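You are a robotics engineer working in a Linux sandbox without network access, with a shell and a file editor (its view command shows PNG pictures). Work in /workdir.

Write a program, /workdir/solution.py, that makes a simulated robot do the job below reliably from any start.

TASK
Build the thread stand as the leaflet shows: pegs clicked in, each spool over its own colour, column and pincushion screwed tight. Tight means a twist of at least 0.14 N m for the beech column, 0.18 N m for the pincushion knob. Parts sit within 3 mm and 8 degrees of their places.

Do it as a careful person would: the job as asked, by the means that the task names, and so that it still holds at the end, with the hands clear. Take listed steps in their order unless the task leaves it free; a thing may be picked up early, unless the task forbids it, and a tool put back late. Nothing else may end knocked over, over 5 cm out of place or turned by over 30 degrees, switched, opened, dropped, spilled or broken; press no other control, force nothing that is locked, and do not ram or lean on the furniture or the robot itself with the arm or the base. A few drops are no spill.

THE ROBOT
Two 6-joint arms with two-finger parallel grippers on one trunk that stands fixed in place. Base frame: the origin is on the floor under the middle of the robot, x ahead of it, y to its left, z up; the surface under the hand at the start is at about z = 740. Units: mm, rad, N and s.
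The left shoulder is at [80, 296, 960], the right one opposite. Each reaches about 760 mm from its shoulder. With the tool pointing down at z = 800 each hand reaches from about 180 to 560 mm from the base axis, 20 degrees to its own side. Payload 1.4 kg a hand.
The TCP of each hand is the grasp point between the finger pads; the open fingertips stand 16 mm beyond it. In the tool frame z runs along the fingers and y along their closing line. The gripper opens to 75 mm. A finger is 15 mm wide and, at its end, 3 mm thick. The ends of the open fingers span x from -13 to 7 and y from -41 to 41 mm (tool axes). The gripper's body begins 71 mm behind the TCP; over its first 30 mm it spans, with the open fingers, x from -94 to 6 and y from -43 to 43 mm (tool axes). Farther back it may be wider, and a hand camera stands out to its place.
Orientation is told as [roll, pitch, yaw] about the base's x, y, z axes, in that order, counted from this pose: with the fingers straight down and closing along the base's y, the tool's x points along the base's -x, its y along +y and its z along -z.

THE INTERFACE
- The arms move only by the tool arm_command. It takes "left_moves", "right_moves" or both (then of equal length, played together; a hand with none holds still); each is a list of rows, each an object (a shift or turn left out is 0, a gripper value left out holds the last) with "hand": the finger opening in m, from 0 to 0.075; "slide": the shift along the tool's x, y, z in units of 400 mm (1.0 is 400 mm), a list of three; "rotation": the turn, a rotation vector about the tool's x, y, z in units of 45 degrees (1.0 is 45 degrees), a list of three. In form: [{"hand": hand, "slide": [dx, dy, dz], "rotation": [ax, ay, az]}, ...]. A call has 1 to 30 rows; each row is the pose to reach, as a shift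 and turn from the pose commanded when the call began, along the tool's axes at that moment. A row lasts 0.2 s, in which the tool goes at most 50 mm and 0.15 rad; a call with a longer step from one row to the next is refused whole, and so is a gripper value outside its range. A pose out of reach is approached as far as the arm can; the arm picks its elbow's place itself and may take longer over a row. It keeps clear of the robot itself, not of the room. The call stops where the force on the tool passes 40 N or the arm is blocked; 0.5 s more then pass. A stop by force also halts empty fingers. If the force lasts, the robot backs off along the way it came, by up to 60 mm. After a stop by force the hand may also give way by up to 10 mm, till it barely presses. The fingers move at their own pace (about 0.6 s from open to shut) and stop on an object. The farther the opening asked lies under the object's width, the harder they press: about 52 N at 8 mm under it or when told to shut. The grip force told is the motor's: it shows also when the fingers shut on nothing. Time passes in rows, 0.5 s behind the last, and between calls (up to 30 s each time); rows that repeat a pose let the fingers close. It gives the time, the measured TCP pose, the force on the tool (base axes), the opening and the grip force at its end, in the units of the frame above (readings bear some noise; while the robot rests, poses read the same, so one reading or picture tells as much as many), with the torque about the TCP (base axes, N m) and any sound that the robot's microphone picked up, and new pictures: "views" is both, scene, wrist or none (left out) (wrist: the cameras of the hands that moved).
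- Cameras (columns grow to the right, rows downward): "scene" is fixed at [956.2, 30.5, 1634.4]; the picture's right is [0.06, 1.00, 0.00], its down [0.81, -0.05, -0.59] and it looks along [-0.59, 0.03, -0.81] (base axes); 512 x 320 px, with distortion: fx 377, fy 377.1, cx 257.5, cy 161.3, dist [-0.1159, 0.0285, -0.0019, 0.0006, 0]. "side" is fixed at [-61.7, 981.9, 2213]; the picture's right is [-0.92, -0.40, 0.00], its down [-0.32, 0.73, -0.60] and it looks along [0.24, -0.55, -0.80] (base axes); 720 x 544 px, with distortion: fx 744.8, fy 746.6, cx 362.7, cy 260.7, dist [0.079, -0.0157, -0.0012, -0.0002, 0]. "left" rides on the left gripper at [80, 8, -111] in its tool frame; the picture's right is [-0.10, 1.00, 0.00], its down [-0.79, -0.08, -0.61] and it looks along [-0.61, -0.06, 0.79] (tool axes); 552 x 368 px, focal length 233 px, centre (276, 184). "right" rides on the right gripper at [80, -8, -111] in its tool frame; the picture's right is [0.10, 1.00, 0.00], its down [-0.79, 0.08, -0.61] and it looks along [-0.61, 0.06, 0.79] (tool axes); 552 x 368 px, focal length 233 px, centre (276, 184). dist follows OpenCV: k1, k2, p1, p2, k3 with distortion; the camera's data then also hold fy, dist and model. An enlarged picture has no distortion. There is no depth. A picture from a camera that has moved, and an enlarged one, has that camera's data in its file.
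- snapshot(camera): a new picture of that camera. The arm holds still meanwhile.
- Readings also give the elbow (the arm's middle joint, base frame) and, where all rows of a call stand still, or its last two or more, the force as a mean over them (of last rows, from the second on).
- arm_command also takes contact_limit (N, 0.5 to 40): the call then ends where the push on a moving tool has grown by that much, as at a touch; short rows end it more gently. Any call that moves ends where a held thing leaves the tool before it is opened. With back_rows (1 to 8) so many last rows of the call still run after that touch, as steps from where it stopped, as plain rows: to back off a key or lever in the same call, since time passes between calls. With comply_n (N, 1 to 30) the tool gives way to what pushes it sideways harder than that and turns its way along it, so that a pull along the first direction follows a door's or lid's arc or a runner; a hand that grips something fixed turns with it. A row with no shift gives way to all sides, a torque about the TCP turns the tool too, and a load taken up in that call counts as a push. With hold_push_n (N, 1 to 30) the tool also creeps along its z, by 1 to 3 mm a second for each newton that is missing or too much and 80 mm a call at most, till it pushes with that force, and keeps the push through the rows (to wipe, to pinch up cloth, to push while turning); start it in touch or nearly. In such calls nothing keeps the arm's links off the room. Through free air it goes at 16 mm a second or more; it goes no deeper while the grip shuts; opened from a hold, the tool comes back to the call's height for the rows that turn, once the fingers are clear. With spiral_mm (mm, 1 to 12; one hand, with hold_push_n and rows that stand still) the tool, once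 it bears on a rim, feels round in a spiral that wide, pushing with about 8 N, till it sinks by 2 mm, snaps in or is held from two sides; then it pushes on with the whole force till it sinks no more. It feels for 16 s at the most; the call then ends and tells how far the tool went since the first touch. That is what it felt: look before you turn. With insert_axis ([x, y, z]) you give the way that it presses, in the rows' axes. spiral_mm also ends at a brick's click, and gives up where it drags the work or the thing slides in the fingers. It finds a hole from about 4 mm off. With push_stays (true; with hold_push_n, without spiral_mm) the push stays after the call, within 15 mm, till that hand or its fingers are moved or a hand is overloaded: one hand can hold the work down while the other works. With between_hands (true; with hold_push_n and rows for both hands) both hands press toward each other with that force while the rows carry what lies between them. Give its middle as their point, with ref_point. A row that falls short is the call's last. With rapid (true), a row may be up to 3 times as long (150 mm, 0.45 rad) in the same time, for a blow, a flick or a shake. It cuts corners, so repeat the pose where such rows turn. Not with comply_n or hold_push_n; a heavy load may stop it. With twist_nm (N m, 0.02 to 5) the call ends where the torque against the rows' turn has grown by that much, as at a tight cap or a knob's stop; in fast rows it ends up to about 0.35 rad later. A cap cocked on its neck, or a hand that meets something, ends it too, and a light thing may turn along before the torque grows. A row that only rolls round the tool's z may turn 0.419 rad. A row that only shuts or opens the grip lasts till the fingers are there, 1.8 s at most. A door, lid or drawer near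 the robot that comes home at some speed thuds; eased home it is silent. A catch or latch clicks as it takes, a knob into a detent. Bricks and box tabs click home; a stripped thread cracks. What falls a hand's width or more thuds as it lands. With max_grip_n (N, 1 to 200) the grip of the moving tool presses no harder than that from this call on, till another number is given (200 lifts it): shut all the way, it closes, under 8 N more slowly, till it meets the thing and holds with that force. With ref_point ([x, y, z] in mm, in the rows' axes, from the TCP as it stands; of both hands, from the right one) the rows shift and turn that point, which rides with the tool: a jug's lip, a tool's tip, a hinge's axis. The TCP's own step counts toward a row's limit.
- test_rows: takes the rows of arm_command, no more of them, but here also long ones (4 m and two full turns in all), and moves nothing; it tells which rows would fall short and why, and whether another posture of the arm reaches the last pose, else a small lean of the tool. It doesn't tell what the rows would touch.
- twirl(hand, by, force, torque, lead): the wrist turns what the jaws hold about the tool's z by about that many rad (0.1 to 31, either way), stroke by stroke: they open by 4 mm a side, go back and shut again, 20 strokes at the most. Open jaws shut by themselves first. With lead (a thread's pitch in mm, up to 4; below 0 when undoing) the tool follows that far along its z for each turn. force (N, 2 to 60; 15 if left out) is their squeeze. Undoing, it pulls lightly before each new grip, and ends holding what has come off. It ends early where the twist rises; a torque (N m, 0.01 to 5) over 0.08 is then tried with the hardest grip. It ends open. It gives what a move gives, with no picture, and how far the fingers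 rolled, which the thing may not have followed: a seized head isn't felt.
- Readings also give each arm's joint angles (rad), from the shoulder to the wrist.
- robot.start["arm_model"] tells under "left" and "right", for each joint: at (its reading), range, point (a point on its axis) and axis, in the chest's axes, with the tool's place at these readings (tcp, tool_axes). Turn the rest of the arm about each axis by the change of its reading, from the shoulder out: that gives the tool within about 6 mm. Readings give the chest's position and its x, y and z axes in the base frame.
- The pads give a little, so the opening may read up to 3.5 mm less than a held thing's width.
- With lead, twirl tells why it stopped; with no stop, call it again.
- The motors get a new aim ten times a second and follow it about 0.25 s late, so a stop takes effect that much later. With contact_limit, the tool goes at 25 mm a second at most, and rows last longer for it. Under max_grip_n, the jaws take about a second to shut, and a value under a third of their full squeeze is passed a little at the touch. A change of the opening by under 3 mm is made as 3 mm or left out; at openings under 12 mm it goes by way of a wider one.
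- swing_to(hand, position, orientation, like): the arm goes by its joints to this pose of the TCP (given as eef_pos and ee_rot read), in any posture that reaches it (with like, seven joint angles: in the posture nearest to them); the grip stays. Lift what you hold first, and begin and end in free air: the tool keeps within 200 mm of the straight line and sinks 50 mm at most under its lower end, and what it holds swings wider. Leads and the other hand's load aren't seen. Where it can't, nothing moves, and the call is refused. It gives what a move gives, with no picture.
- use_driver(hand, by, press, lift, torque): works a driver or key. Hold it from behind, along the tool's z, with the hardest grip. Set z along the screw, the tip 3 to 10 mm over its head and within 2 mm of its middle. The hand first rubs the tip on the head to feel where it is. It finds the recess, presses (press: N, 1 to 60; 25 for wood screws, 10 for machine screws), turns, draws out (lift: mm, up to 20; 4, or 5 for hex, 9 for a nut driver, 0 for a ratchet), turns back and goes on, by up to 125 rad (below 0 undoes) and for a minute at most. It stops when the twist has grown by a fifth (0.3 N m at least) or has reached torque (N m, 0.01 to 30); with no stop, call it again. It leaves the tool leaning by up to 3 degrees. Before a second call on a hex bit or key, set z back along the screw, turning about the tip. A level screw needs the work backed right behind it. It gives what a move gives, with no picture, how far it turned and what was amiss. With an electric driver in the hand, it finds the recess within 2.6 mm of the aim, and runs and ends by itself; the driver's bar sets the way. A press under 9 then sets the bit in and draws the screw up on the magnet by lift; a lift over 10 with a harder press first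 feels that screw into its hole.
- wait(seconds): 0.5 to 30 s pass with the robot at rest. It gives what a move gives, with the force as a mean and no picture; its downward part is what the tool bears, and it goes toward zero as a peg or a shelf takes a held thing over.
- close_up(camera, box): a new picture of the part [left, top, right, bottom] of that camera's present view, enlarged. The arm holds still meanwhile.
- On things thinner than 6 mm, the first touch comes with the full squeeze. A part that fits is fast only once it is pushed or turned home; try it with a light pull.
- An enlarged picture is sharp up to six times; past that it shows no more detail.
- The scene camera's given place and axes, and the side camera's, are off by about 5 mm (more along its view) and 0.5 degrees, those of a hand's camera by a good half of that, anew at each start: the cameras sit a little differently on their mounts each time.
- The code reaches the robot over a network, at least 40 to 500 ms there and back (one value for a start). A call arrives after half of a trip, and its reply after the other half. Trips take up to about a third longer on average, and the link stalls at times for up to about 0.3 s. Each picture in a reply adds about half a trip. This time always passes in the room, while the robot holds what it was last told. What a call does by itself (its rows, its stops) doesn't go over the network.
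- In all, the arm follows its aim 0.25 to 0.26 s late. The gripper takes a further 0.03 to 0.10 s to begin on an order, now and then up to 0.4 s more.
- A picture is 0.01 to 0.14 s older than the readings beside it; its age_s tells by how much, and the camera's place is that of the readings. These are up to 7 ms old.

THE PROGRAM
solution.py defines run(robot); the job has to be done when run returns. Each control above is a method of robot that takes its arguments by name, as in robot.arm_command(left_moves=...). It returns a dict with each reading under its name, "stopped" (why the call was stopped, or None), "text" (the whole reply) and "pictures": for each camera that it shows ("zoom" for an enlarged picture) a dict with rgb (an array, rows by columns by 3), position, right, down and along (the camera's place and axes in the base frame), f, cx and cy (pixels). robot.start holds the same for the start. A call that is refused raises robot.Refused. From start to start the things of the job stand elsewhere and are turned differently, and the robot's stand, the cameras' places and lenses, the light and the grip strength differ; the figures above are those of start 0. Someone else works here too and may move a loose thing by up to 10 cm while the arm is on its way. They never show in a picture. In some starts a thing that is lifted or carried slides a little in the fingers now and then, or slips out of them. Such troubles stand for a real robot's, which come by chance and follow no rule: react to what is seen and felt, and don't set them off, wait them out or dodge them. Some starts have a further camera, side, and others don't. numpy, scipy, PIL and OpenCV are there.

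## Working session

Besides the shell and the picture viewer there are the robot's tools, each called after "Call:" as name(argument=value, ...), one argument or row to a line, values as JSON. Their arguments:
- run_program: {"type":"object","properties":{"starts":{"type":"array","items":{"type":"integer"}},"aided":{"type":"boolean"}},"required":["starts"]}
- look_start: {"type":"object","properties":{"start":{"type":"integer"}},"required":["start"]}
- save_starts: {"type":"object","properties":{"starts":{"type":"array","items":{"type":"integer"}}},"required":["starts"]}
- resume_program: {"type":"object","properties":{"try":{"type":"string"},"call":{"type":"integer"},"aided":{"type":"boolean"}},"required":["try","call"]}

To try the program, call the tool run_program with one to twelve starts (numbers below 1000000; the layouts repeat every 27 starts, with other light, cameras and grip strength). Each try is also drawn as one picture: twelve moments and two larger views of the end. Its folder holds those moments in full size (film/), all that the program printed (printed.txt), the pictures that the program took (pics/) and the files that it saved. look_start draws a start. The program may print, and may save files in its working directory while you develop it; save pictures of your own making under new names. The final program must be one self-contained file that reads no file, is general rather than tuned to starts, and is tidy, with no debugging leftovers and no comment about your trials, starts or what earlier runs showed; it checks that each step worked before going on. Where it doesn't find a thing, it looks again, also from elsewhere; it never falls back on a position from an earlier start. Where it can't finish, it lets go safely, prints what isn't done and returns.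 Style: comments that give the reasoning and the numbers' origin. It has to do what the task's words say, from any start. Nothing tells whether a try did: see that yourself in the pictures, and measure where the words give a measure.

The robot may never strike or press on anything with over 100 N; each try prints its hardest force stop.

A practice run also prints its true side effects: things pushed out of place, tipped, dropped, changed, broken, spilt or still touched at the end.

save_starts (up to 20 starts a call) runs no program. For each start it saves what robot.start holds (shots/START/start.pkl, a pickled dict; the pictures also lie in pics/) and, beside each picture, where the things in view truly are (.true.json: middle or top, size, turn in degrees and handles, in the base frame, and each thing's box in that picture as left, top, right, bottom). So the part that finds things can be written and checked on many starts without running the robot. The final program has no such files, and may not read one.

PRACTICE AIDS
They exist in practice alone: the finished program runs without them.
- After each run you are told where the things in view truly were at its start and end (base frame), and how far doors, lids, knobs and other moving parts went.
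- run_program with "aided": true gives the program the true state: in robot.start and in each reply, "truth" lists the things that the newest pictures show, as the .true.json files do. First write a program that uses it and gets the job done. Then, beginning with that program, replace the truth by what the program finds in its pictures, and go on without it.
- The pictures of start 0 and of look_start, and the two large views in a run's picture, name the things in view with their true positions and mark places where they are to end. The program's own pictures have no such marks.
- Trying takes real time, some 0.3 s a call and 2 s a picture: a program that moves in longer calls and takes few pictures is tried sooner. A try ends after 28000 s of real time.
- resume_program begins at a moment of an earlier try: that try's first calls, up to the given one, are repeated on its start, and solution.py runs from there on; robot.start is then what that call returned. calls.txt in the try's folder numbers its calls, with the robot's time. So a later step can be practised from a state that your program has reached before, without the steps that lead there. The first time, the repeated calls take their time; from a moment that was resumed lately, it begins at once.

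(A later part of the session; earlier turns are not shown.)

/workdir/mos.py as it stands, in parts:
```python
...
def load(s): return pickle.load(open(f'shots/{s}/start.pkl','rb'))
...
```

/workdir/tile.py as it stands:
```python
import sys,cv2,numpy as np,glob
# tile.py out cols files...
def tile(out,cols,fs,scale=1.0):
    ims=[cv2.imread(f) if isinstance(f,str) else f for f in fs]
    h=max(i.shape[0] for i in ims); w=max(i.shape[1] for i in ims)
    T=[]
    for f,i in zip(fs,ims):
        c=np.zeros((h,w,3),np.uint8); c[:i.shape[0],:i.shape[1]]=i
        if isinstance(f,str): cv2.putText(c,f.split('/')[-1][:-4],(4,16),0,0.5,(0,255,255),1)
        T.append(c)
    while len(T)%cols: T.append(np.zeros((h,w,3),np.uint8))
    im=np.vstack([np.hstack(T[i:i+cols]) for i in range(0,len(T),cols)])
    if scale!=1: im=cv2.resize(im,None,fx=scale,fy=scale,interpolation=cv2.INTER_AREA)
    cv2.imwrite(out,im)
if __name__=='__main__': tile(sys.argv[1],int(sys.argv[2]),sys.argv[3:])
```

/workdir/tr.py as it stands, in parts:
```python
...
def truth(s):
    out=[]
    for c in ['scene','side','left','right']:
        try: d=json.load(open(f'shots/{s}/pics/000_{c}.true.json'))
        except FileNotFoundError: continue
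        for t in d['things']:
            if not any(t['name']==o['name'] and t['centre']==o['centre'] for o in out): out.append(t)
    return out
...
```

```bash
cd /workdir && cat src/exp_lib.py src/vis0.py geo.py
```

```text
import numpy as np, cv2, pickle, time
from scipy.spatial.transform import Rotation as Rot
R0=np.diag([-1.,1.,-1.])
def rpy2R(a): return Rot.from_euler('xyz',a).as_matrix()@R0
def R2rpy(R): return Rot.from_matrix(R@R0).as_euler('xyz')
def rv(v): return Rot.from_rotvec(v).as_matrix()
def logR(R): return Rot.from_matrix(R).as_rotvec()
class Kin:
    def __init__(s,m,chest):
        s.at=np.array(m['at']); s.rng=np.array(m['range']); s.pt=np.array(m['point'])+chest; s.ax=np.array(m['axis'])
        s.tcp=np.array(m['tcp'])+chest; u,_,vt=np.linalg.svd(np.array(m['tool_axes']).T); s.R=u@vt
    def fk(s,q):
        R=np.eye(3); t=np.zeros(3)
        for i in range(7):
            if i==2: continue
            Ri=rv(s.ax[i]/np.linalg.norm(s.ax[i])*(q[i]-s.at[i])); t=t+R@(s.pt[i]-Ri@s.pt[i]); R=R@Ri
        return R@s.tcp+t,R@s.R
class Arm:
    def __init__(s,robot,h):
        s.robot=robot; s.h=h; s.read(robot.start); s.kin=Kin(robot.start['arm_model'][h],np.array(robot.start['chest position']))
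        s.cp,s.cR=s.p.copy(),s.R.copy()
    def read(s,r):
        h=s.h; s.r=r
        s.p=np.array(r[h+'_eef_pos']); s.R=rpy2R(r[h+'_ee_rot']); s.q=np.array(r[h+'_joint angles']); s.F=np.array(r[h+'_force']); s.M=np.array(r[h+'_moment']); s.w=r[h+'_width']
    def show(s,tag=''):
        fp,fR=s.kin.fk(s.q)
        print(tag,'t',s.r['clock'],'p',s.p,'p-cmd',(s.p-s.cp).round(1),'rot-cmd',np.degrees(logR(s.R@s.cR.T)).round(1),'fk-p',(fp-s.p).round(1),'F',s.F,'M',s.M,'w',s.w,'q',s.q,s.r['stopped'])
    def swing(s,p,rpy):
        r=s.robot.swing_to(hand=s.h,position=[float(x) for x in p],orientation=[float(x) for x in rpy]); s.read(r); s.cp=np.array(p,float); s.cR=rpy2R(rpy); return r
    def move(s,p=None,R=None,hand=None,step=30,hold=0,**kw):
        p=s.cp if p is None else np.array(p,float); R=s.cR if R is None else R
        d=s.cR.T@(p-s.cp); w=logR(s.cR.T@R)
        n=int(max(1,np.ceil(np.linalg.norm(d)/step),np.ceil(np.linalg.norm(w)/0.12)))
        rows=[]
        for i in list(range(1,n+1))+[n]*hold:
            row={'slide':(d*i/n/400).tolist(),'rotation':(w*i/n/(np.pi/4)).tolist()}
            if hand is not None: row['hand']=hand/1000
            rows.append(row)
        r=s.robot.arm_command(**{s.h+'_moves':rows},**kw); s.read(r); s.cp=p.copy(); s.cR=R.copy(); return r
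    def by(s,d,**kw): return s.move(s.cp+np.array(d,float),**kw)
def proj(pic,P):
    d=np.atleast_2d(P)-pic['position']; z=d@pic['along']
    return np.c_[pic['cx']+pic['f']*(d@pic['right'])/z,pic['cy']+pic['f']*(d@pic['down'])/z]
J6=[0,1,3,4,5,6]
def jac(k,q):
    p,R=k.fk(q); J=np.zeros((6,7))
    for i in J6:
        d=np.array(q,float); d[i]+=1e-5; p2,R2=k.fk(d); J[:3,i]=(p2-p)/1e-5; J[3:,i]=logR(R2@R.T)/1e-5
    return J[:,J6]
def ik(k,p,R,q0):
    q=np.array(q0,float)
    for _ in range(30):
        p1,R1=k.fk(q); e=np.r_[p-p1,logR(R@R1.T)]
        if np.abs(e[:3]).max()<1e-3 and np.abs(e[3:]).max()<1e-6: break
        d=np.linalg.solve(jac(k,q),e); d*=min(1,0.3/np.abs(d).max()); q[J6]+=d
    return q
def cam_of(A):
    st=A.robot.start; p0=np.array(st[A.h+'_eef_pos']); Rs=rpy2R(st[A.h+'_ee_rot']); c=st['pictures'][A.h]
    T=A.R@Rs.T
    return dict(position=A.p+T@(c['position']-p0),right=T@c['right'],down=T@c['down'],along=T@c['along'],f=c['f'],cx=c['cx'],cy=c['cy'])
def zoom(A,P,rad):
    c=cam_of(A); u=proj(c,P)[0]; half=min(184,max(31,rad*c['f']/((np.array(P)-c['position'])@c['along'])))
    x=np.clip(u[0],half*1.5,552-half*1.5); y=np.clip(u[1],half,368-half)
    r=A.robot.close_up(camera=A.h,box=[int(x-half*1.5),int(y-half),int(x+half*1.5),int(y+half)])
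    return r['pictures']['zoom']
def things(robot,name): return [np.array(t['centre']) for t in robot.start['truth'] if name in t['name']]
import numpy as np, cv2
from scipy.spatial.transform import Rotation as Rot
def rv(v): return Rot.from_rotvec(v).as_matrix()
def logR(R): return Rot.from_matrix(R).as_rotvec()
class View:
    def __init__(s,pic):
        s.rgb=np.asarray(pic['rgb']); s.C=np.array(pic['position'],float)
        u,_,vt=np.linalg.svd(np.array([pic['right'],pic['down'],pic['along']],float)); s.A=u@vt
        s.f=pic['f']; s.c=np.array([pic['cx'],pic['cy']])-0.5
        s.img=cv2.GaussianBlur(np.log(s.rgb.astype(np.float32)+25),(0,0),0.8)
        s.h,s.w=s.rgb.shape[:2]
    def px(s,P):
        d=(P-s.C)@s.A.T
        return d[...,:2]/d[...,2:]*s.f+s.c
    def at(s,uv,img=None):
        img=s.img if img is None else img
        uv=uv.astype(np.float32); sh=uv.shape[:-1]; uv=uv.reshape(sh[0],-1,2)
        return cv2.remap(img,uv[...,0],uv[...,1],cv2.INTER_LINEAR,borderMode=cv2.BORDER_REPLICATE).reshape(*sh,-1)
def hidden(P,c,cyl,eps=0.15):
    """P (n,3), c (3,) in the part's frame; cyl (m,5): x,y,r,z0,z1"""
    if len(cyl)==0: return np.zeros(len(P),bool)
    d=c-P; o=P[:,None,:2]-cyl[None,:,:2]
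    a=(d[:,:2]**2).sum(1)[:,None]+1e-9; b=(o*d[:,None,:2]).sum(2); cc=(o**2).sum(2)-(cyl[:,2]-eps)**2
    disc=b*b-a*cc; sq=np.sqrt(np.maximum(disc,0)); dz=d[:,2:]+1e-9
    ta=(cyl[:,3]+eps-P[:,2:])/dz; tb=(cyl[:,4]-eps-P[:,2:])/dz
    lo=np.maximum(np.maximum((-b-sq)/a,np.minimum(ta,tb)),0); hi=np.minimum(np.minimum((-b+sq)/a,np.maximum(ta,tb)),1)
    return ((disc>0)&(lo<hi)).any(1)
def edges(rings,sides,c,step):
    P=[];T=[];K=[]
    for k,(x,y,r,z) in enumerate(rings):
        n=max(10,int(2*np.pi*r/step)); a=(np.arange(n)+.5)*2*np.pi/n
        P.append(np.c_[x+r*np.cos(a),y+r*np.sin(a),np.full(n,z)]); T.append(np.c_[-np.sin(a),np.cos(a),np.zeros(n)]); K+= [k]*n
    for k,(x,y,r,z0,z1) in enumerate(sides):
        d=np.hypot(c[0]-x,c[1]-y)
        if d<r*1.2: continue
        n=max(2,int((z1-z0)/step*0.7)); z=z0+(np.arange(n)+.5)/n*(z1-z0)
        for sg in (1,-1):
            a=np.arctan2(c[1]-y,c[0]-x)+sg*np.arccos(r/d)
            P.append(np.c_[np.full(n,x+r*np.cos(a)),np.full(n,y+r*np.sin(a)),z]); T.append(np.tile([0,0,sg*1.],(n,1))); K+=[len(rings)+k]*n
    return np.vstack(P),np.vstack(T),np.array(K)
def profile(v,uv,n,W):
    t=np.arange(-W-1,W+1.01,1.0); tg=np.c_[-n[:,1],n[:,0]]
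    I=sum(v.at(uv[:,None]+t[None,:,None]*n[:,None]+k*tg[:,None]) for k in (-2,0,2))/3
    g=(I[:,2:]-I[:,:-2])/2; m=g.mean(2,keepdims=True)
    return np.sqrt((m[...,0])**2+4*((g-m)**2).mean(2))
def peaks(G):
    a,b,c=G[:,:-2],G[:,1:-1],G[:,2:]; ok=(b>a)&(b>=c)
    off=np.where(ok,0.5*(a-c)/np.minimum(a-2*b+c,-1e-9),0); W=(G.shape[1]-3)/2
    return np.arange(b.shape[1])-W+off,np.where(ok,b*b/(b*b+0.03**2),0)
def measure(v,model,R,t,W,step_px=5):
    c=R.T@(v.C-t); step=step_px*np.linalg.norm(c)/v.f
    P,T,K=edges(model['rings'],model['sides'],c,step)
    ok=~hidden(P,c,np.array(model['solid'],float))
    Pw=P@R.T+t; uv=v.px(Pw); d=v.px(Pw+0.05*T@R.T)-uv; d/=np.linalg.norm(d,axis=1,keepdims=True)+1e-12; n=np.c_[d[:,1],-d[:,0]]
    ok&=(uv>3).all(1)&(uv<[v.w-4,v.h-4]).all(1)
    P,K,uv,n=P[ok],K[ok],uv[ok],n[ok]
    pos,s=peaks(profile(v,uv,n,W))
    return P,K,uv,n,pos,s
def fit(v,model,R,t,Ws=(14,8,4,3),prior=None):
    R0_,t0=R.copy(),t.copy()
    for W in Ws:
        P,K,uv,n,pos,s=measure(v,model,R,t,W)
        for it,sig in enumerate(np.geomspace(W*0.6,max(W*0.2,0.6),5)):
            Q=P@R.T; cur=((v.px(Q+t)-uv)*n).sum(1)
            w=s*np.exp(-0.5*((pos-cur[:,None])/sig)**2); j=w.argmax(1); i=np.arange(len(j)); w=w[i,j]; e=pos[i,j]-cur
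            d=(Q+t-v.C)@v.A.T; g=(np.c_[n,-(n*d[:,:2]).sum(1)/d[:,2]]*v.f/d[:,2:])@v.A
            J=np.c_[g,np.cross(Q,g)]; H=(J*w[:,None]).T@J/4; b=(J*w[:,None]).T@e/4
            L=np.diag([1e-4]*3+[1.]*3) if prior is None else prior
            x=np.linalg.solve(H+L,b-L@np.r_[t-t0,logR(R@R0_.T)])
            t=t+x[:3]; R=rv(x[3:])@R
    return R,t,dict(score=w.mean(),rms=np.sqrt((w*e*e).sum()/w.sum()),K=K,e=e,w=w,uv=uv,n=n,P=P,cov=np.linalg.inv(H+L))
def draw(v,model,R,t,im=None,col=(0,255,0),S=2):
    if im is None: im=cv2.resize(v.rgb[...,::-1],None,fx=S,fy=S,interpolation=cv2.INTER_CUBIC)
    P,K,uv,n,pos,s=measure(v,model,R,t,3,4)
    for u in uv: cv2.circle(im,tuple(np.round((u+.5)*S-.5).astype(int)),0,col,-1)
    return im
def base_model(g):
    Rp,rd,rs,hs,rh,rc,hc,H,rt=g[:9]
    xy=[(Rp*np.cos(a),Rp*np.sin(a)) for a in np.arange(5)*2*np.pi/5]
    rings=[(0,0,rt,0),(0,0,rc,hc)]+[(x,y,r,z) for x,y in xy for r,z in ((rd,0),(rs,hs),(rh,hs))]+[(0,0,90,-H)]
    sides=[(x,y,rs,0,hs) for x,y in xy]
    solid=[(0,0,rt,-H,0),(0,0,rc,0,hc),(0,0,3,0,20)]+[(x,y,rs,0,hs) for x,y in xy]
    return dict(rings=rings,sides=sides,solid=solid)
from cal12 import *
from tile import tile
np.set_printoptions(linewidth=200,suppress=True,precision=2)
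def spool(g):
    rf,H,tf,rt,rc=g
    return dict(rings=[(0,0,rf,H),(0,0,rf,H-tf),(0,0,rt,tf),(0,0,rf,tf),(0,0,rf,0),(0,0,rc,H),(0,0,rc-1,H-1)],sides=[(0,0,rt,tf,H-tf)],solid=[(0,0,rf,0,tf),(0,0,rt,0,H-1),(0,0,rf,H-tf,H-1.1)])
def bobbin(g):
    rf,H,tf,rt,rc=g
    return dict(rings=[(0,0,rf,H),(0,0,rf,H-tf),(0,0,rt,tf),(0,0,rf,0),(0,0,rc,H)],sides=[(0,0,rt,tf,H-tf)],solid=[(0,0,rf,0,tf),(0,0,rt,0,H),(0,0,rf,H-tf,H)])
def peg(g):
    rc,H,z0,z1,rr,rtip,rh,zh=g
    return dict(rings=[(0,0,rc,z0),(0,0,rc,z1),(0,0,rr,z1),(0,0,rtip,H),(0,0,rh,zh),(0,0,rh,-3)],sides=[(0,0,rr,z1,H-4),(0,0,rc,z0,z1),(0,0,rh,-3,zh)],solid=[(0,0,rc,z0,z1),(0,0,rr,z1,H-3),(0,0,rh,-3,zh)])
def column(g):
    r,H,h,b0,b1,rp,rt=g
    return dict(rings=[(0,0,r,0),(0,0,r,b0),(0,0,r,b1),(0,0,r,h),(0,0,rp,h),(0,0,rt,H)],sides=[(0,0,r,0,h),(0,0,rp,h,H-2)],solid=[(0,0,r,0,h),(0,0,rp,h,H-2)])
def shelf(g):
    R,H,t,rh,hh,rb,Rp,rp,rt=g
    xy=[(Rp*np.cos(a),Rp*np.sin(a)) for a in np.arange(3)*2*np.pi/3]
    return dict(rings=[(0,0,R,0),(0,0,R,t),(0,0,rh,t),(0,0,rh,hh),(0,0,rb,hh)]+[(x,y,r,z) for x,y in xy for r,z in ((rp,t),(rt,H))],sides=[(0,0,rh,t,hh)]+[(x,y,rp,t,H-3) for x,y in xy],solid=[(0,0,R,0,t),(0,0,rh,t,hh)]+[(x,y,rp,t,H-2) for x,y in xy])
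def cushion(g):
    r,h,rd=g[:3]
    return dict(rings=[(0,0,r,0),(0,0,rd,h)],sides=[(0,0,r,0,h)],solid=[(0,0,r,0,h),(0,0,rd-.5,h,h+10)])
def coarse(v,m,R,t,span=30,yaws=(0,),zs=(-8,0,8),st=1.5):
    im=cv2.GaussianBlur(v.img,(0,0),2); gx=cv2.Sobel(im,-1,1,0); gy=cv2.Sobel(im,-1,0,1)
    G=np.dstack([(gx*gx).sum(2),(gx*gy).sum(2),(gy*gy).sum(2)]); G/= (G[...,0]+G[...,2]+0.02)[...,None]; G=cv2.GaussianBlur(G,(0,0),2); best=(-9,)
    for a in yaws:
        Ra=R@rv([0,0,a]); c=Ra.T@(v.C-t); P,T,K=edges(m['rings'],m['sides'],c,2); ok=~hidden(P,c,np.array(m['solid'],float)); P,T=P[ok],T[ok]
        o=np.stack(np.meshgrid(np.arange(-span,span,st),np.arange(-span,span,st),zs),-1).reshape(-1,3)
        Pw=P@Ra.T+t; uv=v.px(Pw); d=v.px(Pw+0.05*T@Ra.T)-uv; d/=np.linalg.norm(d,axis=1,keepdims=True); n=np.c_[d[:,1],-d[:,0]]
        S=v.at(v.px(Pw[None]+o[:,None]),G); s=(S[...,0]*(n[:,0]**2-.5)+2*S[...,1]*n[:,0]*n[:,1]+S[...,2]*(n[:,1]**2-.5)).mean(1)
        if s.max()>best[0]: best=(s.max(),Ra,t+o[s.argmax()])
    return best[1:]
def geofit(fn,g,res,fixed,prior=None,iters=6,Ws=(7,4,3)):
    g=np.array(g,float); N=len(g); g0=g.copy()
    for it in range(iters):
        m=fn(g); H=np.zeros((N,N)); b=np.zeros(N)
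        for r in res:
            v,R,t=r[:3]; R,t,inf=fit(v,m,R,t,Ws,prior); r[1:]=R,t,inf
            P,K,n,w,e=inf['P'],inf['K'],inf['n'],inf['w'],inf['e']
            tab=lambda m: np.array([q[:4] for q in m['rings']]+[q[:3]+(0,) for q in m['sides']],float)
            E=tab(m); rad=(P[:,:2]-E[K,:2])/E[K,2:3]
            Q=P@R.T; d=(Q+t-v.C)@v.A.T; gg=(np.c_[n,-(n*d[:,:2]).sum(1)/d[:,2]]*v.f/d[:,2:])@v.A
            Jp=np.c_[gg,np.cross(Q,gg)]; Jg=[]
            for k in range(N):
                g2=g.copy(); g2[k]+=1; dE=tab(fn(g2))-E
                Jg.append(((np.c_[dE[K,:2]+dE[K,2:3]*rad,dE[K,3]]@R.T)*gg).sum(1))
            sw=np.sqrt(w)[:,None]; Jp=Jp*sw; Jg=np.array(Jg).T*sw; ee=e*sw[:,0]
            Jg-=Jp@np.linalg.solve(Jp.T@Jp+(np.eye(6)*1e-3 if prior is None else prior*4),Jp.T@Jg); H+=Jg.T@Jg; b+=Jg.T@ee
        H+=np.eye(N)*3
        for k in fixed: H[k,k]+=1e12
        g=g+np.linalg.solve(H,b)
    return g
if __name__=='__main__':
    G=pickle.load(open('runs/008_start12/log.pkl','rb')); ims=[]
    pr=np.diag([1e-3]*3+[1/.01**2]*2+[10])
    for fn,g,fixed,idx,P in ((spool,[15,40,3,14.4,5.5],[1],[2],[471,-300,744]),(bobbin,[10.5,12,1,9.7,3.9],[0],[3],[373,-247,744]),(peg,[9,67,10,17,4,2.2,9,9],[1],[7],[374,263,747]),(column,[13.5,104,68,6,61,3,2],[1],[6],[493,389,744]),(shelf,[47,26,6,11,22,4.4,34,2.6,1.5],[0],[4,5],[479,259,744]),(cushion,[19,13,18],[],[0,1],[474,-378,744])):
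        res=[]
        for i in idx:
            l=G[i]; v=view(l['h'],l['pic'],l['p'],l['R'],l['q'])
            R,t=coarse(v,fn(g),np.eye(3),np.array(P,float),yaws=np.radians(np.arange(0,120,6)) if fn is shelf else (0,)); res.append([v,R,t])
        g=geofit(fn,g,res,fixed,pr); print(fn.__name__,g)
        for v,R,t,inf in res:
            print('   ',t-P,np.degrees(logR(R)),inf['score'].round(2)); im=draw(v,fn(g),R,t); u=((v.px(t+[0,0,np.array(fn(g)['solid'])[:,4].max()/2]))*2).astype(int)
            x=np.clip(u[0]-280,0,1104-560); y=np.clip(u[1]-280,0,736-560); ims.append(im[y:y+560,x:x+560])
    tile('v/a.png',3,[ims[i] for i in (0,1,2,3,5,7)])
```

```bash
cd /workdir && cat a5.py a6.py tr.py mos.py tile.py src/e6.py
```

```text
from geo import *
import geo
SH=dict(base=(base_model,[62,21.5,8.8,12.2,4,15.8,3.3,20,86],760),shelf=(shelf,[47,25.7,6.9,11,22,3.8,35,2.57,1.67],744),column=(column,[13.2,104,70,7.4,62.4,2.75,1.8],744),
        peg=(peg,[9,67,9.65,17.2,4.03,2.6,8.87,9.4],747),spool=(spool,[14.8,40,3.5,14.4,5.7],744),bobbin=(bobbin,[10.5,12,1.1,9.85,3.9],744))
def small(pic,ppm,dist):
    k=min(1,ppm*dist/pic['f']); p=dict(pic); h,w=pic['rgb'].shape[:2]; W,H=int(w*k),int(round(h*int(w*k)/w)); k=W/w
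    p['rgb']=cv2.resize(pic['rgb'],None,fx=k,fy=k,interpolation=cv2.INTER_AREA); p['f']*=k; p['cx']*=k; p['cy']*=k; return p
if __name__=='__main__':
  for s in (12,7,19):
    D=pickle.load(open(f'runs/009_start{s}/log.pkl','rb')); out=[]
    for l in D['log']:
        fn,g,z=SH[l['name']]; m=fn(g); T=[t for t in D['truth'] if np.allclose(t['centre'],l['P'])][0]
        if l['name'] in('spool','bobbin'): z=T['foot_top_z'][0]
        P=np.r_[l['P'][:2],z]; R0_=rv([0,0,np.radians(T['yaw']-90)]) if l['name']=='base' else rv([0,0,np.radians(T['yaw']+90)]) if l['name']=='shelf' else np.eye(3)
        v=View(l['pic']); vs=View(small(l['pic'],2.0,np.linalg.norm(P-v.C)))
        best=None
        for dz in (-14,-5,4,13):
            R,t=coarse(vs,m,R0_,P,span=40,zs=(dz,),st=2.0)
            pr=np.diag([1e-3]*3+[1/.06**2]*3)
            R,t,inf=fit(vs,m,R,t,(8,5,3),pr); R,t,inf=fit(v,m,R,t,(6,3,3),np.diag([1e-3]*3+[1/.1**2]*3))
            if best is None or inf['score']>best[2]['score']: best=(R,t,inf)
        R,t,inf=best; out.append(dict(l=l,R=R,t=t,score=inf['score'],P=P,R0=R0_,cov=inf['cov']))
    pickle.dump(out,open(f'v/fit9_{s}.pkl','wb'))
    print(s,' '.join(f"{o['l']['name'][:2]}{o['score']:.2f}" for o in out))
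import sys,pickle; sys.path.insert(0,'src')
from vis0 import *
from exp_lib import *
from scipy.optimize import least_squares
np.set_printoptions(linewidth=200,suppress=True,precision=2)
def grav(k,q):
    R=np.eye(3); t=np.zeros(3); P=[];A=[]
    for i in J6:
        P.append(R@k.pt[i]+t); A.append(R@k.ax[i])
        Ri=rv(k.ax[i]/np.linalg.norm(k.ax[i])*(q[i]-k.at[i])); t=t+R@(k.pt[i]-Ri@k.pt[i]); R=R@Ri
    p,Rt=k.fk(q); m=[(0.9,p+Rt@[-35,0,-110],5),(0.4,P[4],3),(0.4,P[3],2),(0.5,(P[2]+P[3])/2,2),(1.0,(P[1]+P[2])/2,1)]
    return np.array([sum(mm*np.cross(c-P[j],[0,0,-9.81e-3])@A[j] for mm,c,last in m if last>=j) for j in range(6)])
PAR=dict(off=(6,.05),mt=(3,2.5),mr=(3,.005),g=(6,.01),bl=(6,.004),bt=(3,10),br=(3,.03),tt=(3,10),tr=(3,.05),gain=(6,.03),ln=(2,3))
def model(k,S,p):
    out=[]
    for s in S:
        q=s['q'].copy(); q[J6]+=p['off']+p['g']*s['g']+p['bl']*s['s']+p['gain']*(q-s['qm'])[J6]
        pp,R=k.fk(q); Rb=rv(p['br']); pp=Rb@(pp-k.pt[0])+k.pt[0]+p['bt']; R=Rb@R; pp=pp+R@p['tt']; R=R@rv(p['tr'])
        C=pp+R@(s['mC']+p['mt']); A=rv(p['mr'])@s['mA']@R.T
        out.append((C+A.T@s['tc'],A.T@s['Rc'],C))
    return out
def load(st,h):
    D=pickle.load(open(f'runs/009_start{st}/log.pkl','rb')); O=pickle.load(open(f'v/fit9_{st}.pkl','rb'))
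    k=Kin(D['model'][h],np.array(D['start']['chest position'])); S=[]
    for o in O:
        l=o['l']
        if l['h']!=h or o['score']<0.5: continue
        v=View(l['pic']); q=ik(k,l['p'],l['R'],l['q'])
        S.append(dict(o=o,n=l['name'],q=q,qm=np.array([0,.5,0,1.5,1,1.57,0]),g=grav(k,q),s=np.sign(l['q']-l['qprev'])[J6],Rc=v.A@o['R'],tc=v.A@(o['t']-v.C),mC=l['R'].T@(v.C-l['p']),mA=v.A@l['R']))
    return k,S
def solve(k,S,use):
    names=[n for n in PAR if n in use]
    def unpack(x):
        p={n:np.zeros(PAR[n][0]) for n in PAR}; i=0
        for n in names: p[n]=x[i:i+PAR[n][0]]*PAR[n][1]; i+=PAR[n][0]
        return p
    def res(x,full=False):
        r=[];rr=[]
        for s,(t,R,C) in zip(S,model(k,S,unpack(x))):
            o=s['o']; e=t-o['P']; u=(t-C)/np.linalg.norm(t-C); good=s['n'] in('base','shelf'); along=e@u
            a=np.degrees(logR(R@o['R0'].T)) if good else np.r_[np.degrees(np.cross([0,0,1],R[:,2]))[:2],0]
            r.append(np.r_[(e-along*u)/1,along/(1 if good else 5),a/([.2,.2,.5] if good else [2,2,1])]); rr.append(np.r_[e-(0 if good else along)*u,a])
        if full: return np.array(rr)
        return np.r_[np.ravel(r),x]
    x=least_squares(res,np.zeros(sum(PAR[n][0] for n in names)),loss='soft_l1',f_scale=2).x
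    return unpack(x),res(x,True),0.5*np.sum(res(x)**2)
if __name__=='__main__':
  for st in (12,7,19):
    for h in ('left','right'):
        k,S=load(st,h); good=np.array([s['n'] in('base','shelf') for s in S])
        for use in ('off mt mr bl g','off mt mr bl g bt br','off mt mr bl g tt tr','off mt mr bl g gain'):
            p,r,c=solve(k,S,use.split())
            print(st,h,len(S),use[14:],'cost',round(c),'rms',np.sqrt((r[:,:3]**2).mean(0)),np.sqrt((r[good,3:]**2).mean(0)),'off',np.degrees(p['off']).round(1),*[(np.degrees(p[n]) if n in('br','tr') else p[n]*(100 if n=='gain' else 1)).round(1) for n in use.split()[5:]])
import json,glob,numpy as np
def truth(s):
    out=[]
    for c in ['scene','side','left','right']:
        try: d=json.load(open(f'shots/{s}/pics/000_{c}.true.json'))
        except FileNotFoundError: continue
        for t in d['things']:
            if not any(t['name']==o['name'] and t['centre']==o['centre'] for o in out): out.append(t)
    return out
if __name__=='__main__':
    names={}
    for s in range(30):
        T=truth(s)
        for t in T: names.setdefault(t['name'],[]).append(t)
        print(s,' | '.join(f"{t['name'].split()[-1][:3]} {t['centre'][0]:.0f},{t['centre'][1]:.0f},{t['centre'][2]:.0f}"+(f" T{t['tilt']}" if t['tilt'] else '') for t in sorted(T,key=lambda t:t['name'])))
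    for n,L in names.items():
        c=np.array([t['centre'] for t in L]); print(n,len(L),c.min(0),c.max(0),set(tuple(t['size']) for t in L), set(k for t in L for k in t))
import pickle,numpy as np,cv2,sys
def load(s): return pickle.load(open(f'shots/{s}/start.pkl','rb'))
if __name__=='__main__':
    for k,rng in enumerate([range(0,12),range(12,24),range(24,30)]):
        ims=[]
        for s in rng:
            im=load(s)['pictures']['scene']['rgb'].copy()
            cv2.putText(im,str(s),(5,20),0,0.7,(255,255,0),2)
            ims.append(im)
        rows=[np.hstack(ims[i:i+3]) for i in range(0,len(ims),3)]
        cv2.imwrite(f'v/mos{k}.png',np.vstack(rows)[...,::-1])
    for s in range(30): print(s,list(load(s)['pictures']),load(s)['pictures']['scene']['position'],load(s)['pictures']['scene']['f'],load(s)['pictures']['left']['f'],load(s)['pictures']['right']['f'],load(s)['left_eef_pos'],load(s)['right_eef_pos'],load(s)['chest position'])
import sys,cv2,numpy as np,glob
# tile.py out cols files...
def tile(out,cols,fs,scale=1.0):
    ims=[cv2.imread(f) if isinstance(f,str) else f for f in fs]
    h=max(i.shape[0] for i in ims); w=max(i.shape[1] for i in ims)
    T=[]
    for f,i in zip(fs,ims):
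        c=np.zeros((h,w,3),np.uint8); c[:i.shape[0],:i.shape[1]]=i
        if isinstance(f,str): cv2.putText(c,f.split('/')[-1][:-4],(4,16),0,0.5,(0,255,255),1)
        T.append(c)
    while len(T)%cols: T.append(np.zeros((h,w,3),np.uint8))
    im=np.vstack([np.hstack(T[i:i+cols]) for i in range(0,len(T),cols)])
    if scale!=1: im=cv2.resize(im,None,fx=scale,fy=scale,interpolation=cv2.INTER_AREA)
    cv2.imwrite(out,im)
if __name__=='__main__': tile(sys.argv[1],int(sys.argv[2]),sys.argv[3:])
def run(robot):
    rng=np.random.default_rng(2); log=[]
    B=things(robot,'base')[0]
    arms={h:Arm(robot,h) for h in ('left','right')}
    arms['right'].swing([250,-420,960],[0,0,0])
    sp=sorted(things(robot,'cotton'),key=lambda p:p[1]); pg=sorted(things(robot,'peg'),key=lambda p:p[1])
    for h,sy,T in (('left',300,[('base',B,115,8),('shelf',things(robot,'shelf')[0],75,8),('column',things(robot,'column')[0],75,5),('peg',pg[0],60,4),('peg',pg[-1],60,4)]),
                   ('right',-300,[('base',B,115,8)]+[('spool',p,55,3) for p in sp]+[('bobbin',p,45,2) for p in things(robot,'pink')])):
        A=arms[h]
        for name,P,rad,N in T:
            hd=np.arctan2(P[1]-sy,P[0]-60); n=0
            for _ in range(600):
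                if n==N: break
                yaw=hd+rng.uniform(-1.2,1.2); pitch=-max(0,rng.uniform(-0.3,0.5)); z=rng.uniform(880,940) if h=='left' else rng.uniform(840,900)
                R=rpy2R([rng.uniform(-0.1,0.1),pitch,yaw])
                d=R@np.array([rng.uniform(-0.45,-0.15),rng.uniform(-0.15,0.15),1]); camoff=R@np.array([80,0,-111])
                t=(P[2]-z-camoff[2])/d[2]; p=P-d*t-camoff
                if (p+camoff)[2]<(900 if h=='left' else 860) or (p+camoff)[0]<190: continue
                try: q=ik(A.kin,p,R,A.q)
                except Exception: continue
                p1,_=A.kin.fk(q)
                if np.linalg.norm(p1-p)>1 or (q[J6]<A.kin.rng[J6,0]+0.05).any() or (q[J6]>A.kin.rng[J6,1]-0.05).any() or q[3]<0.6 or p[0]<220 or abs(q[0]-A.q[0])>1.5: continue
                qprev=A.q.copy()
                A.move(p,R,hold=3); n+=1
                pic=zoom(A,P,rad)
                log.append(dict(h=h,name=name,P=P,pic=pic,p=A.p,R=A.R,q=A.q,qprev=qprev,cp=A.cp,cR=A.cR,F=A.F,M=A.M))
        A.swing([250,1.4*sy,960],[0,0,0])
    pickle.dump(dict(log=log,B=B,truth=robot.start['truth'],model=robot.start['arm_model'],start={k:v for k,v in robot.start.items()}),open('log.pkl','wb'))
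```

View /workdir/start0/pics/000_side.png

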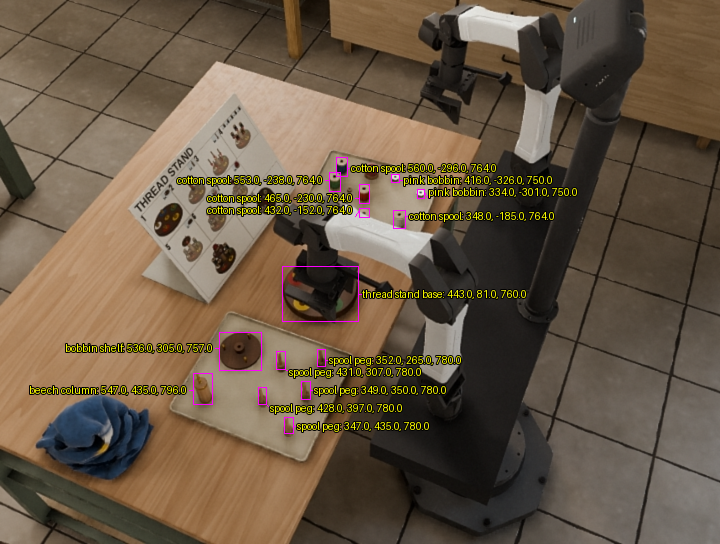

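```bash
cd /workdir && ls runs/003_start21/pics runs/004_start9/pics | head -60; cat runs/009_start12/calls.txt | head -20; ls v; cat shots/0/pics/000_scene.true.json | head -60
```

```text
runs/003_start21/pics:
000_left.json
000_left.png
000_right.json
000_right.png
000_scene.json
000_scene.png
000_side.json
000_side.png
001_zoom.json
001_zoom.png
002_zoom.json
002_zoom.png
003_zoom.json
003_zoom.png
004_zoom.json
004_zoom.png
005_zoom.json
005_zoom.png
006_zoom.json
006_zoom.png
007_zoom.json
007_zoom.png
008_zoom.json
008_zoom.png

runs/004_start9/pics:
000_left.json
000_left.png
000_right.json
000_right.png
000_scene.json
000_scene.png
000_side.json
000_side.png
002_left.json
002_left.png
003_zoom.json
003_zoom.png
005_left.json
005_left.png
006_zoom.json
006_zoom.png
038_left.json
038_left.png
039_zoom.json
039_zoom.png
041_left.json
041_left.png
042_zoom.json
042_zoom.png
046_left.json
046_left.png
047_zoom.json
047_zoom.png
049_right.json
049_right.png
050_zoom.json
050_zoom.png
1 1.7 s swing_to
2 5.4 s arm_command
3 5.7 s close_up
4 7.5 s arm_command
5 7.8 s close_up
6 10.4 s arm_command
7 10.7 s close_up
8 12.7 s arm_command
9 12.9 s close_up
10 15.6 s arm_command
11 15.8 s close_up
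12 17.9 s arm_command
13 18.1 s close_up
14 20.9 s arm_command
15 21.1 s close_up
16 24.0 s arm_command
17 24.2 s close_up
18 27.4 s arm_command
19 27.7 s close_up
20 30.8 s arm_command
a.png
b.png
fit12.pkl
fit9_12.pkl
fit9_19.pkl
fit9_7.pkl
mos0.png
mos1.png
mos2.png
{"time_s": 0.0, "things": [{"name": "thread stand base", "centre": [443.0, 81.0, 760.0], "size": [180.0, 180.0, 40.0], "yaw": 92.0, "tilt": 0, "foot_top_z": [740.0, 780.0], "box": [227, 170, 294, 230]}, {"name": "cotton spool", "centre": [465.0, -230.0, 764.0], "size": [30.0, 29.0, 40.0], "yaw": 163.0, "tilt": 0, "foot_top_z": [744.0, 784.0], "box": [136, 200, 150, 218]}, {"name": "cotton spool", "centre": [432.0, -152.0, 764.0], "size": [30.0, 29.0, 40.0], "yaw": 121.0, "tilt": 0, "foot_top_z": [744.0, 784.0], "box": [166, 188, 180, 206]}, {"name": "cotton spool", "centre": [553.0, -238.0, 764.0], "size": [30.0, 29.0, 40.0], "yaw": 16.0, "tilt": 0, "foot_top_z": [744.0, 784.0], "box": [128, 232, 145, 249]}, {"name": "cotton spool", "centre": [560.0, -296.0, 764.0], "size": [30.0, 29.0, 40.0], "yaw": -127.0, "tilt": 0, "foot_top_z": [744.0, 784.0], "box": [104, 235, 121, 253]}, {"name": "cotton spool", "centre": [348.0, -185.0, 764.0], "size": [30.0, 29.0, 40.0], "yaw": 80.0, "tilt": 0, "foot_top_z": [744.0, 784.0], "box": [157, 163, 170, 180]}, {"name": "bobbin shelf", "centre": [536.0, 305.0, 757.0], "size": [94.0, 94.0, 26.0], "yaw": -68.0, "tilt": 0, "foot_top_z": [744.0, 770.0], "box": [331, 209, 368, 243]}, {"name": "pink bobbin", "centre": [386.0, -108.0, 758.0], "size": [21.0, 21.0, 12.0], "yaw": -173.0, "tilt": 0, "foot_top_z": [752.0, 764.0], "box": [187, 179, 195, 187]}, {"name": "pink bobbin", "centre": [416.0, -326.0, 750.0], "size": [21.0, 21.0, 12.0], "yaw": -180.0, "tilt": 0, "foot_top_z":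 [744.0, 756.0], "box": [107, 193, 116, 202]}, {"name": "pink bobbin", "centre": [334.0, -301.0, 750.0], "size": [21.0, 21.0, 12.0], "yaw": -86.0, "tilt": 0, "foot_top_z": [744.0, 756.0], "box": [120, 168, 129, 177]}, {"name": "beech column", "centre": [547.0, 435.0, 796.0], "size": [27.0, 27.0, 104.0], "yaw": -88.0, "tilt": 0, "foot_top_z": [744.0, 848.0], "box": [393, 207, 413, 231]}, {"name": "spool peg", "centre": [347.0, 435.0, 780.0], "size": [18.0, 18.0, 67.0], "yaw": -88.0, "tilt": 0, "foot_top_z": [747.0, 814.0], "box": [378, 149, 387, 164]}, {"name": "spool peg", "centre": [349.0, 350.0, 780.0], "size": [18.0, 18.0, 67.0], "yaw": -88.0, "tilt": 0, "foot_top_z": [747.0, 814.0], "box": [349, 152, 358, 166]}, {"name": "spool peg", "centre": [352.0, 265.0, 780.0], "size": [18.0, 18.0, 67.0], "yaw": -88.0, "tilt": 0, "foot_top_z": [747.0, 814.0], "box": [320, 153, 327, 168]}, {"name": "spool peg", "centre": [428.0, 397.0, 780.0], "size": [18.0, 18.0, 67.0], "yaw": -88.0, "tilt": 0, "foot_top_z": [747.0, 814.0], "box": [372, 174, 381, 189]}, {"name": "spool peg", "centre": [431.0, 307.0, 780.0], "size": [18.0, 18.0, 67.0], "yaw": -88.0, "tilt": 0, "foot_top_z": [747.0, 814.0], "box": [340, 177, 349, 192]}]}
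```

```bash
cd /workdir && python3 tile.py v/a.png 3 runs/003_start21/pics/00[1-8]_zoom.png
```

```text
(no output)
```

View /workdir/v/a.png

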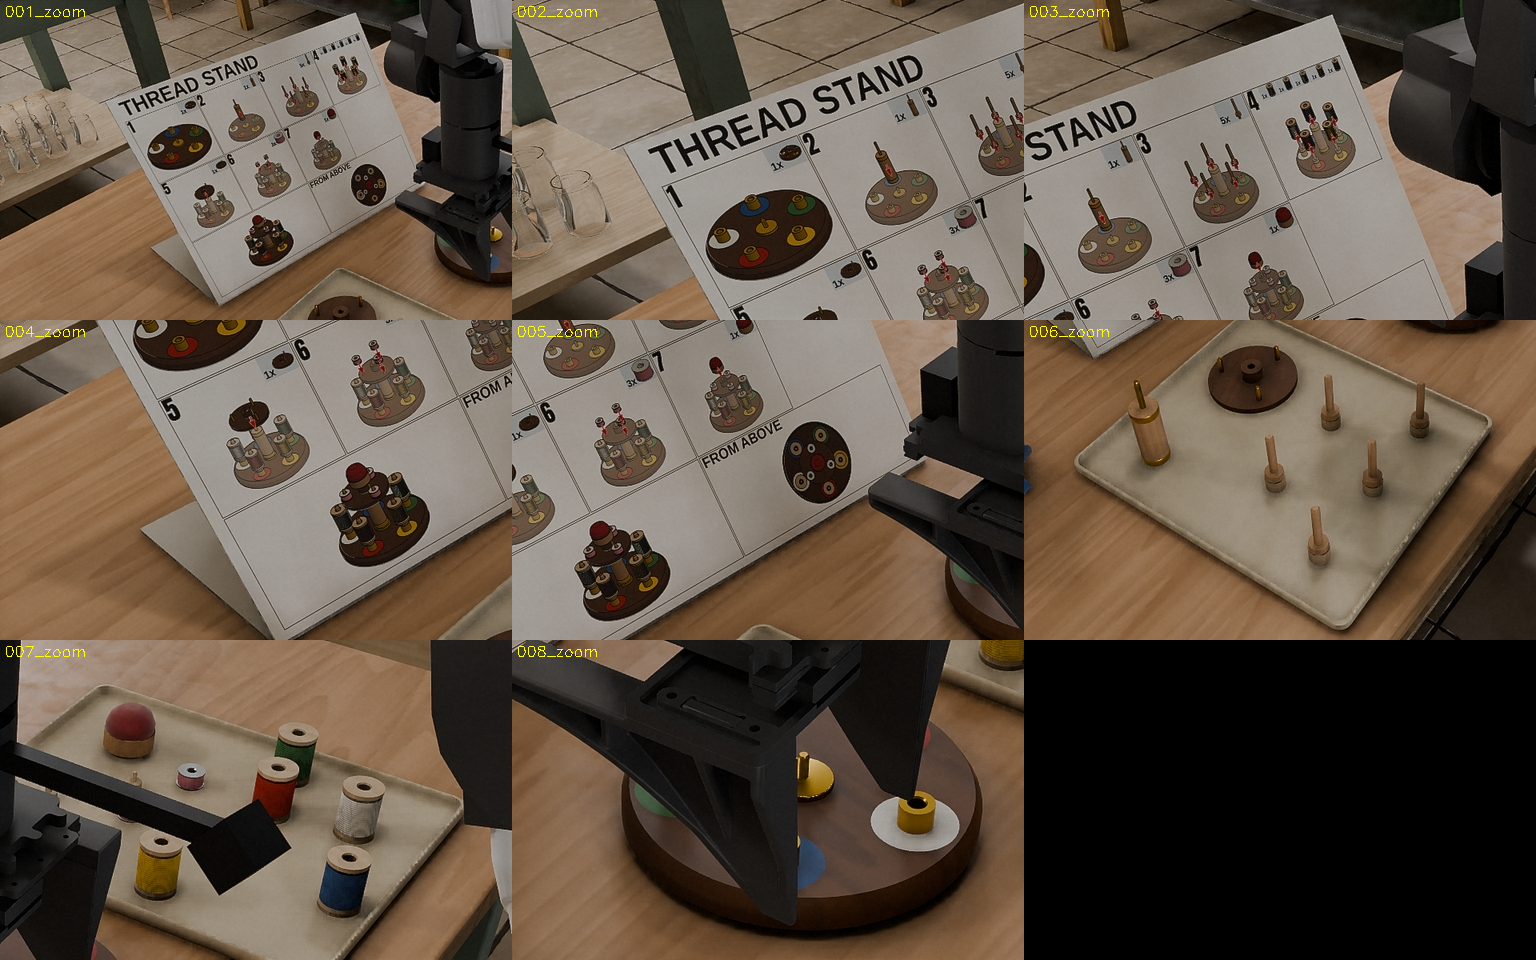

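```bash
cd /workdir && cat > b1.py <<'EOF'
import pickle,numpy as np,sys
sys.path.insert(0,'src')
from scipy.spatial.transform import Rotation as Rot
np.set_printoptions(linewidth=200,suppress=True,precision=3)
D0=np.diag([-1.,1,-1]); TOOL=np.array([44,0,166.33])
def ax(i,a):
    v=np.zeros(3); v[i]=a; return Rot.from_rotvec(v).as_matrix()
def chain(q):
    h,s,e,w,t,r=q; a=np.array([s,s+e-.2403,s+e+w]); L=np.array([264,252.24,74])
    rad=20+L@np.sin(a); R=ax(2,h)@ax(1,a[2]-np.pi)@ax(0,t)@ax(2,r)@D0
    return np.array([rad*np.cos(h),rad*np.sin(h),L@np.cos(a)])+R@TOOL,R
def inv(p,R):
    W=p-R@TOOL; h=np.arctan2(W[1],W[0]); M=ax(2,-h)@R@D0; t=np.arcsin(-M[1,2]); pp=np.arctan2(M[0,2],M[2,2])+np.pi; r=np.arctan2(M[1,0],M[1,1])
    x=np.hypot(W[0],W[1])-20-74*np.sin(pp); z=W[2]-74*np.cos(pp); c=(x*x+z*z-264**2-252.24**2)/(2*264*252.24); b=np.arccos(c)
    s=np.arctan2(x,z)-np.arctan2(252.24*np.sin(b),264+252.24*np.cos(b)); return np.array([h,s,b+.2403,pp-s-b-.2403,t,r])
def jac(q):
    p,R=chain(q); J=[]
    for i in range(6):
        d=q.copy(); d[i]+=1e-6; p2,R2=chain(d); J.append(np.r_[(p2-p)/1e-3,Rot.from_matrix(R2@R.T).as_rotvec()/1e-6])
    return np.array(J).T
for s in (12,7,19):
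    D=pickle.load(open(f'runs/009_start{s}/log.pkl','rb'))
    for h,sy in (('left',300),('right',-300)):
        o=np.array([60,sy,960]); X=[];Y=[]
        for l in D['log']:
            if l['h']!=h: continue
            q=inv(l['p']-o,l['R']); c=inv(l['cp']-o,l['cR']); X.append(c-q); Y.append(jac(q).T@np.r_[l['F'],l['M']])
        X=np.array(X);Y=np.array(Y); out=[]
        for j in range(6):
            k=np.polyfit(X[:,j],Y[:,j],1); out.append(f"k{k[0]:.1f} o{k[1]:.2f} sd{np.std(Y[:,j]-np.polyval(k,X[:,j])):.3f} [{X[:,j].min()*1e3:.0f},{X[:,j].max()*1e3:.0f}]")
        print(s,h,' | '.join(out))
from mos import load
from tr import truth
for s in range(27):
    S=load(s); T=truth(s); d=lambda t,sy: np.hypot(t['centre'][0]-60,t['centre'][1]-sy); g=lambda n:[t for t in T if n in t['name']]
    b=g('base')[0]
    print(s,S['chest position'],'base',b['centre'][:2],'L%.0f R%.0f'%(d(b,300),d(b,-300)),'col %.0f shelf %.0f'%(d(g('column')[0],300),d(g('shelf')[0],300)),'pegs',[int(d(t,300)) for t in g('peg')][:1],'spool',sorted(int(min(d(t,-300),d(t,300))) for t in g('cotton')),'bob',sorted(int(min(d(t,-300),d(t,300))) for t in g('pink')))
EOF
python3 b1.py
```

```text
12 left k-21.3 o-0.02 sd0.260 [-12,12] | k34.6 o0.42 sd0.743 [-40,33] | k-155.9 o0.10 sd1.253 [-32,27] | k66.6 o0.38 sd1.816 [-29,36] | k-3.9 o-0.02 sd0.129 [-20,23] | k-4.5 o0.05 sd0.259 [-23,20]
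12 right k-38.2 o0.01 sd0.289 [-13,11] | k13.3 o0.16 sd0.801 [-39,29] | k-149.4 o-0.23 sd0.879 [-26,19] | k29.1 o-0.10 sd1.631 [-25,23] | k-2.5 o0.02 sd0.202 [-22,21] | k-6.6 o-0.04 sd0.209 [-22,25]
7 left k-22.7 o0.12 sd0.284 [-10,10] | k40.6 o0.38 sd0.851 [-35,34] | k-140.7 o0.26 sd1.547 [-31,28] | k32.3 o0.22 sd2.236 [-31,37] | k-2.7 o0.02 sd0.160 [-18,16] | k-5.1 o0.06 sd0.245 [-23,24]
7 right k-28.5 o-0.04 sd0.382 [-15,13] | k35.9 o0.61 sd0.991 [-42,37] | k-124.6 o-0.38 sd1.799 [-44,27] | k79.0 o-0.20 sd2.005 [-23,35] | k-4.7 o-0.02 sd0.202 [-21,26] | k-7.2 o0.02 sd0.306 [-23,22]
19 left k-32.8 o0.09 sd0.332 [-14,10] | k44.9 o0.33 sd1.011 [-43,36] | k-149.0 o-0.48 sd1.341 [-40,23] | k61.2 o-0.29 sd2.429 [-27,26] | k-1.9 o-0.05 sd0.202 [-22,22] | k-3.3 o0.11 sd0.325 [-21,19]
19 right k-42.1 o0.07 sd0.307 [-10,11] | k34.5 o0.39 sd1.013 [-38,29] | k-172.0 o-0.07 sd1.342 [-29,22] | k46.8 o0.74 sd2.107 [-26,25] | k-1.6 o0.02 sd0.183 [-20,21] | k-7.0 o-0.02 sd0.277 [-20,19]
0 [-0.1, 0.1, 959.9] base [443.0, 81.0] L441 R540 col 505 shelf 476 pegs [317] spool [310, 400, 411, 496, 500] bob [274, 356, 378]
1 [0.0, -0.1, 960.1] base [505.0, 45.0] L513 R563 col 557 shelf 534 pegs [362] spool [326, 327, 341, 450, 546] bob [486, 490, 523]
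2 [-0.2, 0.1, 960.0] base [526.0, 9.0] L549 R559 col 563 shelf 556 pegs [363] spool [315, 373, 454, 495, 548] bob [311, 382, 434]
3 [0.2, 0.2, 959.9] base [498.0, 3.0] L529 R533 col 554 shelf 529 pegs [361] spool [336, 406, 444, 486, 491] bob [419, 559, 610]
4 [-0.0, -0.1, 960.0] base [327.0, 115.0] L325 R493 col 495 shelf 446 pegs [322] spool [239, 278, 362, 442, 470] bob [320, 360, 534]
5 [-0.0, -0.2, 959.9] base [422.0, 17.0] L459 R481 col 560 shelf 537 pegs [365] spool [330, 385, 387, 487, 534] bob [438, 475, 615]
6 [-0.0, -0.1, 960.0] base [393.0, -9.0] L454 R442 col 438 shelf 430 pegs [240] spool [257, 300, 309, 386, 479] bob [255, 307, 438]
7 [-0.1, -0.0, 959.9] base [364.0, 42.0] L399 R458 col 437 shelf 396 pegs [262] spool [213, 234, 281, 290, 424] bob [252, 317, 428]
8 [0.0, -0.1, 959.9] base [518.0, -75.0] L592 R510 col 576 shelf 579 pegs [376] spool [313, 371, 415, 421, 506] bob [328, 485, 547]
9 [0.0, 0.1, 960.1] base [311.0, 113.0] L313 R483 col 451 shelf 408 pegs [274] spool [234, 305, 332, 368, 444] bob [259, 378, 399]
10 [0.2, -0.1, 959.9] base [427.0, -64.0] L517 R436 col 568 shelf 574 pegs [368] spool [345, 374, 385, 430, 502] bob [486, 554, 607]
11 [0.1, 0.1, 960.1] base [429.0, 119.0] L411 R558 col 564 shelf 526 pegs [378] spool [326, 416, 424, 488, 504] bob [387, 577, 586]
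12 [0.2, 0.1, 960.0] base [321.0, -3.0] L400 R395 col 442 shelf 421 pegs [250] spool [228, 265, 284, 324, 411] bob [173, 279, 317]
13 [0.1, 0.0, 960.1] base [395.0, 20.0] L437 R463 col 517 shelf 508 pegs [319] spool [276, 340, 398, 409, 415] bob [341, 356, 497]
14 [0.1, 0.2, 960.1] base [441.0, 116.0] L423 R564 col 553 shelf 504 pegs [377] spool [270, 323, 371, 480, 520] bob [337, 340, 424]
15 [-0.0, 0.1, 960.1] base [466.0, 104.0] L451 R573 col 577 shelf 543 pegs [387] spool [340, 341, 455, 553, 635] bob [427, 509, 613]
16 [-0.1, 0.0, 959.9] base [410.0, 123.0] L392 R549 col 475 shelf 433 pegs [297] spool [214, 310, 313, 411, 468] bob [289, 324, 451]
17 [-0.2, -0.1, 959.9] base [349.0, -93.0] L488 R355 col 529 shelf 533 pegs [330] spool [342, 382, 384, 421, 451] bob [437, 453, 518]
18 [-0.1, -0.1, 960.0] base [443.0, 106.0] L429 R558 col 593 shelf 552 pegs [409] spool [368, 376, 460, 492, 617] bob [393, 420, 564]
19 [0.0, 0.1, 960.0] base [427.0, -26.0] L491 R458 col 458 shelf 455 pegs [259] spool [239, 241, 299, 374, 469] bob [289, 401, 447]
20 [0.0, 0.0, 960.0] base [457.0, 24.0] L484 R512 col 536 shelf 522 pegs [338] spool [313, 375, 386, 401, 468] bob [481, 511, 651]
21 [0.2, -0.0, 960.0] base [510.0, -3.0] L543 R539 col 542 shelf 528 pegs [344] spool [323, 348, 409, 426, 447] bob [478, 494, 557]
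22 [0.1, 0.0, 960.0] base [494.0, -36.0] L549 R508 col 538 shelf 533 pegs [339] spool [347, 407, 423, 515, 538] bob [321, 375, 421]
23 [0.1, 0.1, 959.9] base [419.0, 5.0] L465 R471 col 457 shelf 434 pegs [265] spool [215, 232, 287, 294, 336] bob [347, 421, 451]
24 [-0.0, 0.1, 960.1] base [463.0, 18.0] L492 R513 col 501 shelf 485 pegs [304] spool [292, 357, 394, 456, 532] bob [317, 383, 384]
25 [-0.1, 0.1, 959.9] base [507.0, 52.0] L511 R569 col 584 shelf 559 pegs [391] spool [323, 331, 382, 395, 463] bob [430, 476, 508]
26 [-0.0, -0.0, 959.9] base [353.0, 58.0] L380 R463 col 544 shelf 512 pegs [354] spool [284, 312, 346, 390, 488] bob [385, 437, 617]
```

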